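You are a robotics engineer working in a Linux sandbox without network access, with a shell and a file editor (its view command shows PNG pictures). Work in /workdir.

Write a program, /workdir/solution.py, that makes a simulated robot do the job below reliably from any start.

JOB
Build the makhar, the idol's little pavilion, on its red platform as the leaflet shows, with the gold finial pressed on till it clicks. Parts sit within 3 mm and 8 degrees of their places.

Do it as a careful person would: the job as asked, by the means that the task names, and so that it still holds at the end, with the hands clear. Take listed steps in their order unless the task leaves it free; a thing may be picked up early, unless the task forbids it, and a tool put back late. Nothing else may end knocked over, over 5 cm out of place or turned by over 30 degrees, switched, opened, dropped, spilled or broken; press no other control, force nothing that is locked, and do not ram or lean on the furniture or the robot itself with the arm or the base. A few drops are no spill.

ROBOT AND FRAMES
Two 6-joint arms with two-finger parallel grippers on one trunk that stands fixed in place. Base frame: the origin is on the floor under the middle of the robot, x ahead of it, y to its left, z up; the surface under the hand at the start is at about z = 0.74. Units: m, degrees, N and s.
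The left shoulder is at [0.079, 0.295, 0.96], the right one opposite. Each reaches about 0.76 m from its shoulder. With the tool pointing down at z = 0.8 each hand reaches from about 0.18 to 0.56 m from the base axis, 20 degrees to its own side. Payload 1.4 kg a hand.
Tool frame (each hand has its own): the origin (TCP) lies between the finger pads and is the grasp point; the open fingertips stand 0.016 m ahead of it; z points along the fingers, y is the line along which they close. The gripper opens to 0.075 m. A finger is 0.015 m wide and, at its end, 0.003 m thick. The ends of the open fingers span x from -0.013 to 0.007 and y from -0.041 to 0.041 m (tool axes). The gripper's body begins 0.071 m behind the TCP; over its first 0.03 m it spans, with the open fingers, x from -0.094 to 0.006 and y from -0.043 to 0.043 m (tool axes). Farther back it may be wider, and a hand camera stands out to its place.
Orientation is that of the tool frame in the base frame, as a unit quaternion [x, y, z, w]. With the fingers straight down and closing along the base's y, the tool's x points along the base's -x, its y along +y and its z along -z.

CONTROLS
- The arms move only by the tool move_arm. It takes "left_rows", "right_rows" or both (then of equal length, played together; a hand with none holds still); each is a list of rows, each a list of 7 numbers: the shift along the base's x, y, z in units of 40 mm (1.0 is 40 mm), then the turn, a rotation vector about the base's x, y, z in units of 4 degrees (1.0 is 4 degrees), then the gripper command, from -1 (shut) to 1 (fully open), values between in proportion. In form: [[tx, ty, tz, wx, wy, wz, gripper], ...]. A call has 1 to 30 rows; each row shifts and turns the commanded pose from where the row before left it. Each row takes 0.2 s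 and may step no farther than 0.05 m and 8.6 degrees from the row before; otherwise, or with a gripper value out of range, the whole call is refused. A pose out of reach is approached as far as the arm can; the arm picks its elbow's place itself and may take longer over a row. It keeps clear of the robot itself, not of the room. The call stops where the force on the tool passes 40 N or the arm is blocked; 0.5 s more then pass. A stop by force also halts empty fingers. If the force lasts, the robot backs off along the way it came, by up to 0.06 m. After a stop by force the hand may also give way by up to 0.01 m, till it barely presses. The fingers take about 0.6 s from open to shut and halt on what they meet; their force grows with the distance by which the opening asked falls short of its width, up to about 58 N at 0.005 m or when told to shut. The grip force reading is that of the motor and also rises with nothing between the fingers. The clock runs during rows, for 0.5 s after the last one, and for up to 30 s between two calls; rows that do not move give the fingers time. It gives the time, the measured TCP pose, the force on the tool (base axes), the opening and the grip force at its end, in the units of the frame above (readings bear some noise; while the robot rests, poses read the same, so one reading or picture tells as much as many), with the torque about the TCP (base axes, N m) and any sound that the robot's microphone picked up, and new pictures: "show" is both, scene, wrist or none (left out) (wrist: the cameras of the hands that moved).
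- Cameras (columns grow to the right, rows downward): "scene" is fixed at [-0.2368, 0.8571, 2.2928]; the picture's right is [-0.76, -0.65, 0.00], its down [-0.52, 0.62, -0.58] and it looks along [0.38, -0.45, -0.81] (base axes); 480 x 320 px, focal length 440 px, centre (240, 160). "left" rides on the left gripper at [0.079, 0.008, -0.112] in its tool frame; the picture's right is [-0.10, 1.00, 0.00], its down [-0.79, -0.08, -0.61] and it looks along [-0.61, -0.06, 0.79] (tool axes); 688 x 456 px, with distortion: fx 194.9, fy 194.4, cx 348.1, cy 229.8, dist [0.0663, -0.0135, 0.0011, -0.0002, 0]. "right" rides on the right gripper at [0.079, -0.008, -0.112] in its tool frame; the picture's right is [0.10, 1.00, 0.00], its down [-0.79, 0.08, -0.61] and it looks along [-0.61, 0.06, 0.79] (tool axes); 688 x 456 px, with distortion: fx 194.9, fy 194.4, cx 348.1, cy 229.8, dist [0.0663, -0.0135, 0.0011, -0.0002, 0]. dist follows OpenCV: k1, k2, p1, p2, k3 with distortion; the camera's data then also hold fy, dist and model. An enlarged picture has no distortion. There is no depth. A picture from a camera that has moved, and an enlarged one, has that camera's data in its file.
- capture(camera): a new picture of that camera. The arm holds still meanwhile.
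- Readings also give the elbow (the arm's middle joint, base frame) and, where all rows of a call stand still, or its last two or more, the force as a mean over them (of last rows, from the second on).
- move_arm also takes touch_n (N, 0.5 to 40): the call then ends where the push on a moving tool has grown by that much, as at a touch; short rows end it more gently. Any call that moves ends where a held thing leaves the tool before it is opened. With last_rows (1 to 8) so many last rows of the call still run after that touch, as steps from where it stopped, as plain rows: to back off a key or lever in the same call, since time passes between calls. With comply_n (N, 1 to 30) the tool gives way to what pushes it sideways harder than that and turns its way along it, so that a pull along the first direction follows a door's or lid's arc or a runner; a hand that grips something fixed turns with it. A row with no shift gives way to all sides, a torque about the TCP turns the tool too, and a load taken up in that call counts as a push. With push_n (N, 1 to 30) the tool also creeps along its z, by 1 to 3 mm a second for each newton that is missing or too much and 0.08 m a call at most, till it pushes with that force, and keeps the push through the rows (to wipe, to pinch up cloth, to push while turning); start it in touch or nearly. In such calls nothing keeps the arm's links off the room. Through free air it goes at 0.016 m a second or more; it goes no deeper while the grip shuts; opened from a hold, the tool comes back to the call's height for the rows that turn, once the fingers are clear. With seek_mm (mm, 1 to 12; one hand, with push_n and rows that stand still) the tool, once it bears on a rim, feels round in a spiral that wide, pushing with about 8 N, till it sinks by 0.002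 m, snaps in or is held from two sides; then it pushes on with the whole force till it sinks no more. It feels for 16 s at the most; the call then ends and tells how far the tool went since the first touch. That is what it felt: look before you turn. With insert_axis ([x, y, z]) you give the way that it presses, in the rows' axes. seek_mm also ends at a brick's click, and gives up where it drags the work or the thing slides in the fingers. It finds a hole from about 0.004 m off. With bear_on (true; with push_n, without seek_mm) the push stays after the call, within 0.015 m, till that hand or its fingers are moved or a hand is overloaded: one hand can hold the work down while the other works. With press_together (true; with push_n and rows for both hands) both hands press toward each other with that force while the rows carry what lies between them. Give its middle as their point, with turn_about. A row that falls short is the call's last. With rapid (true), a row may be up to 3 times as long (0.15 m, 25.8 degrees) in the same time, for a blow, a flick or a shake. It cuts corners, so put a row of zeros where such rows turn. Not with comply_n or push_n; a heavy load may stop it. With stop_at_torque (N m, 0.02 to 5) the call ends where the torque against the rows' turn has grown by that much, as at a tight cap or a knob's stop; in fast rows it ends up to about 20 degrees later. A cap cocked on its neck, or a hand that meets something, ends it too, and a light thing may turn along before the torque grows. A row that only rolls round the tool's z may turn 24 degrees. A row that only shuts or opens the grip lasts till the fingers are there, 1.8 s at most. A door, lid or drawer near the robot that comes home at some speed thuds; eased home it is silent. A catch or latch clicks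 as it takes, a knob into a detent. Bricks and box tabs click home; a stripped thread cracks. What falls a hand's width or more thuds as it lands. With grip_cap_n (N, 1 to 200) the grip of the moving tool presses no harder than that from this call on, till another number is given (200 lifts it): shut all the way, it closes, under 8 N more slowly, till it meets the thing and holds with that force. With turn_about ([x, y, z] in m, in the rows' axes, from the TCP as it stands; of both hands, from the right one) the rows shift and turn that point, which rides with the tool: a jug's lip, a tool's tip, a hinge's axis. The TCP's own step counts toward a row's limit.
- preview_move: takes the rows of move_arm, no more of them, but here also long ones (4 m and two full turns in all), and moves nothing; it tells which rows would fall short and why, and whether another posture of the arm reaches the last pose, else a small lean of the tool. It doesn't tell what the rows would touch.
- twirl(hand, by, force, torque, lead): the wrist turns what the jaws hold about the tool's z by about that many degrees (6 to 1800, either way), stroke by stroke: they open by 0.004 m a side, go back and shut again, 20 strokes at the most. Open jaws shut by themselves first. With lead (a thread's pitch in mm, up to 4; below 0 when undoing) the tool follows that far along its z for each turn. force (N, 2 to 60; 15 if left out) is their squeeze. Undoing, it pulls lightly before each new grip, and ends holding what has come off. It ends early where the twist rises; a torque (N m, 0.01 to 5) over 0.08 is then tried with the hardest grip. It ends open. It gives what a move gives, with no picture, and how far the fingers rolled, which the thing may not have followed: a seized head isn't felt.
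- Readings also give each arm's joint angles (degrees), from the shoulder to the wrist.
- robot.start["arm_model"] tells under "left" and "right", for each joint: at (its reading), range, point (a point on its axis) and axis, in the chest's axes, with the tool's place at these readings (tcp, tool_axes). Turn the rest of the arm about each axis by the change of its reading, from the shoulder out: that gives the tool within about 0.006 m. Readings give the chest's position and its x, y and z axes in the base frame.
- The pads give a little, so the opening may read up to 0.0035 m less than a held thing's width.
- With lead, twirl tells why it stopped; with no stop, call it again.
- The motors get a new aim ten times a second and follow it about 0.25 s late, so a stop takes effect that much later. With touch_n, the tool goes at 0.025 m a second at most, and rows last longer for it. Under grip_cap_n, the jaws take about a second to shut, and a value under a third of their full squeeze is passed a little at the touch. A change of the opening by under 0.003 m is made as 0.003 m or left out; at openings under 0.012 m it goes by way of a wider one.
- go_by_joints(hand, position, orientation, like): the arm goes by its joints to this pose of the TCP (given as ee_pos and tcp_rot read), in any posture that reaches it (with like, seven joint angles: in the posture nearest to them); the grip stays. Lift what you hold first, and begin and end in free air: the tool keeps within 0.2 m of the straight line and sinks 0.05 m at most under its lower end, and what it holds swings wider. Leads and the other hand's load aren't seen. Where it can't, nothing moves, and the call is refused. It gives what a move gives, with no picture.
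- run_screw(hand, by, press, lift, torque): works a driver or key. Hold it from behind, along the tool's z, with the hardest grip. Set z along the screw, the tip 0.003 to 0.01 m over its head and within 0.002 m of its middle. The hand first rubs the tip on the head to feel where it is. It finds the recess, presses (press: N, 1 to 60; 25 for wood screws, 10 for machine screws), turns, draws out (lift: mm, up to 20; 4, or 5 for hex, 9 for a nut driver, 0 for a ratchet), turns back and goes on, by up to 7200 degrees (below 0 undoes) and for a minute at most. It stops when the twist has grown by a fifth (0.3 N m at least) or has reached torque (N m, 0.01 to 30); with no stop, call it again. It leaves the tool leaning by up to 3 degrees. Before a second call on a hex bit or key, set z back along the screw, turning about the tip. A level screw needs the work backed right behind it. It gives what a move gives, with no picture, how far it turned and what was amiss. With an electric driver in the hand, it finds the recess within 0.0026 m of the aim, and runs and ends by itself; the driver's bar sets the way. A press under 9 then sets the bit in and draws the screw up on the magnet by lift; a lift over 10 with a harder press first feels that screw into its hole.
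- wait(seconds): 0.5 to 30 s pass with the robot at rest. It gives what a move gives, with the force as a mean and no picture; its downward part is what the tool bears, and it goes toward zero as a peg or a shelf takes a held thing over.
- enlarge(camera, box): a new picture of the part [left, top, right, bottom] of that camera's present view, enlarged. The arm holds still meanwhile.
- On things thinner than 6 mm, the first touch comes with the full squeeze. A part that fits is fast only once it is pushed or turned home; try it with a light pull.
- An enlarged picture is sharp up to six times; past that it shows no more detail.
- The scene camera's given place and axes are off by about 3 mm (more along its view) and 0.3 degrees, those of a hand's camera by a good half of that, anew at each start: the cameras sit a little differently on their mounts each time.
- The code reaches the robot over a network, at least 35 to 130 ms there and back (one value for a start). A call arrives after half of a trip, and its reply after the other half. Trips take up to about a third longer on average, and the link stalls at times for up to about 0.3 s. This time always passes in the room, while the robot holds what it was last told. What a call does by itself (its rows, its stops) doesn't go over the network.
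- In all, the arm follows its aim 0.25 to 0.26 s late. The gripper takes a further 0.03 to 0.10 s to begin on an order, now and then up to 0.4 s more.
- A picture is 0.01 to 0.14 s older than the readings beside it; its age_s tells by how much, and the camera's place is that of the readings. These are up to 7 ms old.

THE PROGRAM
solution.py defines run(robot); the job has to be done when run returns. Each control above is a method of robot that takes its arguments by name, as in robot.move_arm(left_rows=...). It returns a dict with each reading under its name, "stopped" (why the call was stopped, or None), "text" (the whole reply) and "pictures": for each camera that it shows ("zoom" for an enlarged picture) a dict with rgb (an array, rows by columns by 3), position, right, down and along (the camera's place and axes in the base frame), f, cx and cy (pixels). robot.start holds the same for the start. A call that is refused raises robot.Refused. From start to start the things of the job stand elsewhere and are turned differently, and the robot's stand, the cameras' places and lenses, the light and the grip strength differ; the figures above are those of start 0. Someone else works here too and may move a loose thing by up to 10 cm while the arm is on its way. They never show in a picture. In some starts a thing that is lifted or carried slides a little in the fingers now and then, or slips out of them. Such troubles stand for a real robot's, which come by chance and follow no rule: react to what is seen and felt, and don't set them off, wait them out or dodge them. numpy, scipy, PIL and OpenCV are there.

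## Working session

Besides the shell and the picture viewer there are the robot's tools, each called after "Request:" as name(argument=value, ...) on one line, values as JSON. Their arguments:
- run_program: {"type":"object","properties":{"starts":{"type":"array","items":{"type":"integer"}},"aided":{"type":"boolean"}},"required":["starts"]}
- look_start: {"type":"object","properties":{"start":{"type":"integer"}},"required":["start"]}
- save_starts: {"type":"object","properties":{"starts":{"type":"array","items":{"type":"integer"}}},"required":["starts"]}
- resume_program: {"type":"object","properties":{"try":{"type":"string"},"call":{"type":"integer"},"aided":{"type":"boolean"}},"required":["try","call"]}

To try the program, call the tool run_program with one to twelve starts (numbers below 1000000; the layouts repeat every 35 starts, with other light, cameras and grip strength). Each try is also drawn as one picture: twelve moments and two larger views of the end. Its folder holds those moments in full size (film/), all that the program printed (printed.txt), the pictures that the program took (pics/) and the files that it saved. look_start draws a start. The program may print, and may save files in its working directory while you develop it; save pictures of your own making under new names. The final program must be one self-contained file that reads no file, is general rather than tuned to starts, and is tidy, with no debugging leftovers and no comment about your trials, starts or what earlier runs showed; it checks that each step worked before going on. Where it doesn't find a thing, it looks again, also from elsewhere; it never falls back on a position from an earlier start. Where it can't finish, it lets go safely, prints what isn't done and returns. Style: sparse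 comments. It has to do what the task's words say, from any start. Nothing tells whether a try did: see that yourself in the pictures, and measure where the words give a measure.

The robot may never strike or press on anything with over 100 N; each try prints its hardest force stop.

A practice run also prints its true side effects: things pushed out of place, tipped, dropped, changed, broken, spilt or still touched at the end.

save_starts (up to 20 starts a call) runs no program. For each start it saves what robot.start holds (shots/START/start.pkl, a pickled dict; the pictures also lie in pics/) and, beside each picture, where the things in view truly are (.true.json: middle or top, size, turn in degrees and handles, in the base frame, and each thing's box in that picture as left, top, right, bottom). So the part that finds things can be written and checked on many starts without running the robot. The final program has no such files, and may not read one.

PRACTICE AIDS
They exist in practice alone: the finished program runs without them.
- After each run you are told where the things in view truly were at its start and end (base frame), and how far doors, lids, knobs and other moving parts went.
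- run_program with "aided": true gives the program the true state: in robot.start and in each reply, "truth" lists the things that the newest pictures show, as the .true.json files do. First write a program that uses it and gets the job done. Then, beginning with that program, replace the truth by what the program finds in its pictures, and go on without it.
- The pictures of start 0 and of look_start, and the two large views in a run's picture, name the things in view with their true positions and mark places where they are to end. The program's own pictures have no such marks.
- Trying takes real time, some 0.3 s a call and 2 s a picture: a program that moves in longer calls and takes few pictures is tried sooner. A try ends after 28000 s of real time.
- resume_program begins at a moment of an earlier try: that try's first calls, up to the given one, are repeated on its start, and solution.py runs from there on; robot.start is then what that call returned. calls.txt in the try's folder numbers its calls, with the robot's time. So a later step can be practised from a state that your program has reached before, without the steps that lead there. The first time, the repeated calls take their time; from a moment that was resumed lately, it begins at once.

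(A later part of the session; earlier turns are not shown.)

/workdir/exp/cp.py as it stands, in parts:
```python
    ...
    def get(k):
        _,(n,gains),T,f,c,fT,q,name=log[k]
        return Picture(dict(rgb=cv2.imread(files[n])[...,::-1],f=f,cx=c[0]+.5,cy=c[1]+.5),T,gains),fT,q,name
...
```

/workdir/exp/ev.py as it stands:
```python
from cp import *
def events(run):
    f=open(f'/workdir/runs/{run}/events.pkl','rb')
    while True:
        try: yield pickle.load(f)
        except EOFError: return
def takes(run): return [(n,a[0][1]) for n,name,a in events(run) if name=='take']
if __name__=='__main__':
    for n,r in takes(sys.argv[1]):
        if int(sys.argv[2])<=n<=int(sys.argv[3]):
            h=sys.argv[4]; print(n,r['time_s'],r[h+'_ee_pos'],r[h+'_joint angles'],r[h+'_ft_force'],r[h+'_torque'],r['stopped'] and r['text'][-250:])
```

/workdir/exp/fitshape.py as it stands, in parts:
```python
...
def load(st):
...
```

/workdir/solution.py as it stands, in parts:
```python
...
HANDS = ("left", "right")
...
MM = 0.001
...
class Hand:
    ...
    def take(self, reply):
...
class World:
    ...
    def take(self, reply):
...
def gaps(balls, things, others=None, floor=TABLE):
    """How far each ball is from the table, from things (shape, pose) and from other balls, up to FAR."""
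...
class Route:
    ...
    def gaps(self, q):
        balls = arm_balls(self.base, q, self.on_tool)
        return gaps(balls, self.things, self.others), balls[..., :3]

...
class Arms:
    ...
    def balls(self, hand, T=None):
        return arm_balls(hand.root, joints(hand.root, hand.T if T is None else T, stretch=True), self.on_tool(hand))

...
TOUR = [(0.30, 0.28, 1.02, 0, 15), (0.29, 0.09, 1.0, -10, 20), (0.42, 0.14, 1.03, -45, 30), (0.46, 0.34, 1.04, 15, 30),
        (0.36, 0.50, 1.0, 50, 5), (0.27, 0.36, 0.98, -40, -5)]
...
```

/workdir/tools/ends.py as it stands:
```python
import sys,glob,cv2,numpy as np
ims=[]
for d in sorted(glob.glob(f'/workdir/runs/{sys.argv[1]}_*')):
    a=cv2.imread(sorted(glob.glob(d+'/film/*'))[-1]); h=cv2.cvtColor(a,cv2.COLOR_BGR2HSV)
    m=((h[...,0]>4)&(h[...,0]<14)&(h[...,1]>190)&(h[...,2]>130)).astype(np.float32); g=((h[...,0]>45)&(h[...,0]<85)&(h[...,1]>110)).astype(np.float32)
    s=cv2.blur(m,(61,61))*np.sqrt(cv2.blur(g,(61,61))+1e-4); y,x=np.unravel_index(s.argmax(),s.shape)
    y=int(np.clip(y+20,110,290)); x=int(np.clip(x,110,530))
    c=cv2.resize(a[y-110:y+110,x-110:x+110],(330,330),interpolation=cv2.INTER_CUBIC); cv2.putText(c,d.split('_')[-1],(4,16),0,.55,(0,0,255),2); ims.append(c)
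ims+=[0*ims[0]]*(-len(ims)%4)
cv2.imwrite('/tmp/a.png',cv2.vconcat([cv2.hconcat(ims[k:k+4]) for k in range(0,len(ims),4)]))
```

```bash
cd /workdir && cp keep/solution046.py solution.py; export PYTHONPATH=exp:src:$PYTHONPATH; cat > exp/elbow_stat.py <<'E'
from ev import *
import re,collections
for d in sorted(glob.glob(f'/workdir/runs/{sys.argv[1]}_start*')):
    run=d.split('/')[-1]; cps=sorted(int(re.findall(r'cp(\d+)',f)[0]) for f in glob.glob(d+'/cp*.pkl'))
    B=load(run,cps[-1]); W=B.world; h=W.hands['right']; h.load=None; least=1; low=collections.OrderedDict()
    marks=[(int(l.split()[0]),l) for l in open(d+'/out.txt') if re.match(r'\d+ (PICK|INSERT|DOWN|TOUR|LEAN|FINAL|ROLL)',l)]
    for n,r in takes(run):
        W.take(r); least=min(least,gaps(B.arms.balls(h),[W.shelf],floor=0).min())
        for name in HANDS:
            e=r[name+'_joint angles'][3]
            if e<35:
                l=([l for k,l in marks if k<n] or ['0 start ['])[-1]; key=' '.join(l.split('[')[0].split()[1:4])[:22]+'/'+name[0]; low[key]=min(low.get(key,99),round(e))
    print(run,'shelf %.0f'%(least/MM),dict(low),[l.strip()[:70] for l in open(d+'/out.txt') if 'TROUBLE' in l][:4])
E
python exp/elbow_stat.py 054;  python exp/elbow_stat.py 055
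```

```text
054_start323 shelf 30 {'INSERT corner dome/l': 35} []
054_start324 shelf 40 {'INSERT beam left/l': 24, 'PICK finial left/l': 23} ['559 TROUBLE the beam has shifted in the fingers', '1118 TROUBLE the finial has moved', '1118 TROUBLE the finial is out of reach', '1123 TROUBLE the finial has moved']
054_start331 shelf 29 {'PICK arch right/r': 23} []
054_start335 shelf 4 {'INSERT back panel/r': 33} ["701 TROUBLE the arch isn't where it was", '786 TROUBLE the arch has shifted in the fingers']
054_start339 shelf 35 {'PICK finial left/l': 26, 'LEAN -0.0 foot/l': 26, 'LEAN -0.1 foot/l': 26, 'FINAL/l': 26} ['811 TROUBLE the corner dome has moved', '818 TROUBLE the corner dome has moved']
054_start342 shelf 28 {'INSERT back panel/r': 31, 'INSERT arch right/r': 32} ['257 TROUBLE the back panel has shifted in the fingers']
054_start349 shelf 40 {} []
054_start370 shelf 9 {} ["149 TROUBLE the platform isn't where it was", '297 TROUBLE no back panel can be brought to its place', '297 TROUBLE no back panel can be brought to its place', '297 TROUBLE no back panel can be brought to its place']
055_start370 shelf 30 {} []
```

```bash
cd /workdir && export PYTHONPATH=exp:src:$PYTHONPATH; awk '$1>=1113 && $1<=1140' runs/054_start324/out.txt | grep -v "STEP" | cut -c1-135; python exp/ev.py 054_start324 1115 1130 left | cut -c1-120; echo; awk '$1>=805 && $1<=822' runs/054_start339/out.txt | grep -v "STEP" | cut -c1-135
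```

```text
1114 TRAVEL left 2 [0.46 0.08 1.08] [-2.57 -2.32  1.5  -0.21  0.07 -0.51] care 1
1115 LOOK left finial share 1.00 n 93 q 0.86 s 33 [ -4.62   3.5  -10.74   1.2    2.27   0.  ] 3 #431
1118 TROUBLE the finial has moved
1118 TROUBLE the finial is out of reach
1118 PICK finial left rest [0.48 0.07 1.03] lean 28 grasp [-6.03 -0.   22.64] [ 0.5   0.   -0.87]
1119 TRAVEL left 2 [0.46 0.07 1.07] [-3.85 -3.65  0.41 -0.36  0.04 -0.34] care 1
1120 LOOK left finial share 0.98 n 110 q 0.96 s 31 [ 5.06 -2.6  11.07 -0.76 -1.69 -0.  ] 1.5 #432
1123 TROUBLE the finial has moved
1123 PICK finial left rest [0.49 0.07 1.04] lean 37 grasp [-7.11 -0.   21.78] [ 0.61  0.   -0.79]
1125 TRAVEL left 2 [0.47 0.09 1.07] [-3.7  -4.44 -0.    0.01  0.18  0.14] care 1
1126 LOOK left finial share 1.00 n 110 q 0.97 s 0 [-0.4   0.48 -1.47  0.25 -0.1  -0.  ]  #433
1128 LOOK left finial share 1.00 n 112 q 0.97 s 4 [-0.29 -1.15  0.3   0.22  0.11  0.  ]  #434
1132 WIDTH 20.3 for 22.0
1133 LOOK left finial share 0.80 n 79 q 0.96 s 0 [ 0.01 -0.27  0.14 -0.24 -0.48 -0.  ]  #435
1133 HELD [1.56 0.67] width 20.3
1134 BEAR left 6 [-0.54 -0.45  0.88  0.43  0.02  0.06] [-0.5, -1.2, 6.0] w 20.3
1135 BEAR left 9 [-0.41 -0.02  0.14  0.64  0.16  0.06] [-9.6, 2.4, 1.7] w 20.3
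1136 BEAR left 12 [-0.53  0.48 -0.32  0.77 -0.01  0.15] [5.0, -1.3, 14.9] w 20.3
1137 BEAR left 15 [-1.1   0.89 -1.12  0.84  0.24  0.18] [-2.6, 1.2, 13.1] w 20.3
1138 BEAR left 18 [-1.62  0.86 -1.43  1.01  0.39 -0.16] [2.2, -0.1, 17.8] w 20.3
1139 TEXT None ['heard: snap']
1139 BEAR left 21 [-2.96  2.42 -4.72  1.36  0.9   0.2 ] [2.7, -0.2, 20.1] w 20.3
1140 BEAR left 10.5 [-0.8   0.37 -1.34  0.62  0.29  0.01] [-9.2, 2.9, 3.2] w 20.3
1116 1099.0 [0.4593, 0.0875, 1.0794] [28.3, 36.2, 0.0, 33.5, 84.0, 90.1, -2.9] [4.4, -0.1, 4.4] [-0.02, 0.0, -0.09] None
1117 1100.4 [0.4571, 0.0851, 1.0895] [28.6, 39.0, 0.0, 25.7, 88.4, 89.8, -2.8] [2.7, -1.3, 1.0] [0.07, -0.03, 0.0] None
1118 1102.0 [0.4544, 0.0893, 1.132] [28.5, 35.1, 0.0, 23.3, 87.6, 90.2, -2.8] [3.2, -1.8, 2.6] [-0.01, 0.06, -0.08] None
1119 1105.4 [0.4513, 0.0838, 1.0681] [30.8, 38.6, 0.0, 31.5, 87.4, 98.4, 12.7] [5.4, -2.9, 4.7] [0.01, 0.14, -0.07] None
1121 1106.5 [0.4512, 0.0837, 1.0677] [30.9, 38.6, 0.0, 31.5, 87.4, 98.4, 12.7] [-1.7, 1.1, -0.5] [-0.02, 0.03, -0.06] No
1122 1107.9 [0.454, 0.0731, 1.0853] [31.8, 38.7, 0.0, 27.6, 87.1, 98.6, 13.5] [5.0, -2.1, 2.5] [-0.08, 0.18, 0.01] None
1123 1109.3 [0.4502, 0.0776, 1.1115] [31.6, 36.6, 0.0, 25.3, 87.9, 98.7, 13.5] [-0.8, 0.3, -2.0] [-0.09, 0.0, 0.02] None
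1125 1111.8 [0.4696, 0.097, 1.0618] [21.7, 31.1, 0.0, 47.8, 75.3, 68.7, -33.6] [-2.7, -0.8, -2.8] [0.08, -0.04, 0.1] Non
1127 1113.4 [0.4761, 0.0865, 1.0451] [22.7, 31.8, 0.0, 50.9, 71.2, 69.2, -33.1] [2.1, 0.1, 4.4] [0.0, 0.09, -0.07] None
1129 1114.5 [0.4782, 0.0877, 1.0437] [22.5, 31.8, 0.0, 51.2, 70.7, 69.2, -33.3] [-2.6, 0.2, -0.4] [-0.02, 0.15, -0.03] N
1130 1115.7 [0.4816, 0.0786, 1.0294] [23.4, 33.0, 0.0, 52.7, 68.2, 69.8, -32.6] [5.3, -1.2, 3.4] [-0.03, 0.13, -0.12] No

806 LOOK left corner dome share 1.00 n 145 q 0.90 s 4 [ 1.74 -0.31 -0.74  0.13 -0.21  0.  ]  #347
808 LOOK left corner dome share 1.00 n 148 q 0.88 s 20 [-1.31  0.48 -9.21 -0.23  0.74 -0.  ] 3 #348
811 TROUBLE the corner dome has moved
811 PLAN corner dome [5.7]
811 PICK corner dome left rest [0.69 0.4  0.76] lean 44 grasp [-8.06  0.   26.79] [ 0.71 -0.   -0.71]
812 TRAVEL left 2 [0.66 0.4  0.79] [ 2.2  -3.96 -0.66  0.17  0.38 -0.21] care 1
813 LOOK left corner dome share 1.00 n 148 q 0.93 s 15 [ 2.16 -0.54  8.44 -0.01 -1.45  0.01]  #349
815 LOOK left corner dome share 1.00 n 149 q 0.90 s 2 [ 1.4  -0.37  0.05  0.01 -0.15  0.  ]  #350
818 TROUBLE the corner dome has moved
818 PLAN corner dome [4.7]
818 PICK corner dome left rest [0.7  0.39 0.76] lean 45 grasp [-8.06  0.   19.79] [ 0.71  0.   -0.71]
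819 TRAVEL left 2 [0.67 0.39 0.79] [ 0.46  0.85 -2.63 -0.13  0.32 -0.29] care 1
820 LOOK left corner dome share 1.00 n 146 q 0.93 s 0 [-1.25  0.19  0.1   0.23 -0.42  0.  ]  #351
822 LOOK left corner dome share 1.00 n 149 q 0.89 s 3 [ 1.5  -0.18  0.33  0.08 -0.26  0.  ]  #352
```

```bash
cd /workdir && python tools/build.py && python tools/lint.py; diff keep/solution046.py solution.py | grep '^>' | cut -c1-160; cp solution.py keep/solution056.py && rm -rf keep/src056 && cp -r src keep/src056
```

```text
2546 lines
unused globals []
unused methods []
unread attributes []
defined twice []
long [] suspicious []
> # the room's side wall and its shelf, with y counted from the middle of the board
> SHELF = (Shape("shelf", BLACK).block(box(450, 85, (1090, 1500), (450, -1010)), BLACK, seen=False)
>          .block(box(450, 20, (740, 1500), (450, -1110)), BLACK, seen=False).done())
>     @property
>     def shelf(self):
>         """The board shows where in the room the robot stands. Until it is seen, the shelf counts as close beside the arm."""
>         return SHELF, pose(max([b.T[1, 3] for b in self.named("board") if not b.doubtful], default=0.4) * Y)
> 
>         return [(b.shape, b.T) for b in self.bodies if b not in without] + [(TRUNK, np.eye(4)), self.shelf]
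>     def posture(self, hand, x, y, z, yaw, lean):
>         """A tool pose of the left hand, mirrored for the right one and swung inwards till the arm is clear of the shelf."""
>         T = tool_pose([x, side * y, z] - hand.root, side * rad(yaw), rad(lean))
>         tools = pose(hand.root, yaw=rad(np.arange(0, 60, 2))) @ T
>         return tools[np.argmax(gaps(self.balls(hand, tools), [self.world.shelf], floor=0).min(1) > 0.03)]
> 
>     def rest_pose(self, hand):
>         return self.posture(hand, 0.26, 0.44, 1.03, 20, 10)
> # tool position, heading and lean
>         tools = np.concatenate([[now], shifted(postures(hand.name), hand.root - hand.base)])
>         for k, stop in enumerate(TOUR):
>                 self.visit(hand, self.arms.posture(hand, *stop))
>         for way in spokes(12 if norm(off) < 0.012 else 36) if hard else ():
>             free = np.cumprod([norm(off + d * way) < max(0.041, norm(off) - d / 2) and (gaps(balls + np.r_[d * way, 0], things, floor=0) > need).all()
>                                for d in np.arange(0.004, norm(off) + 0.041, 0.004)]).sum()
>         self.spots = []  # places of the platform for which the reach was checked
>         self.spots.append(platform.centre + shift)
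```

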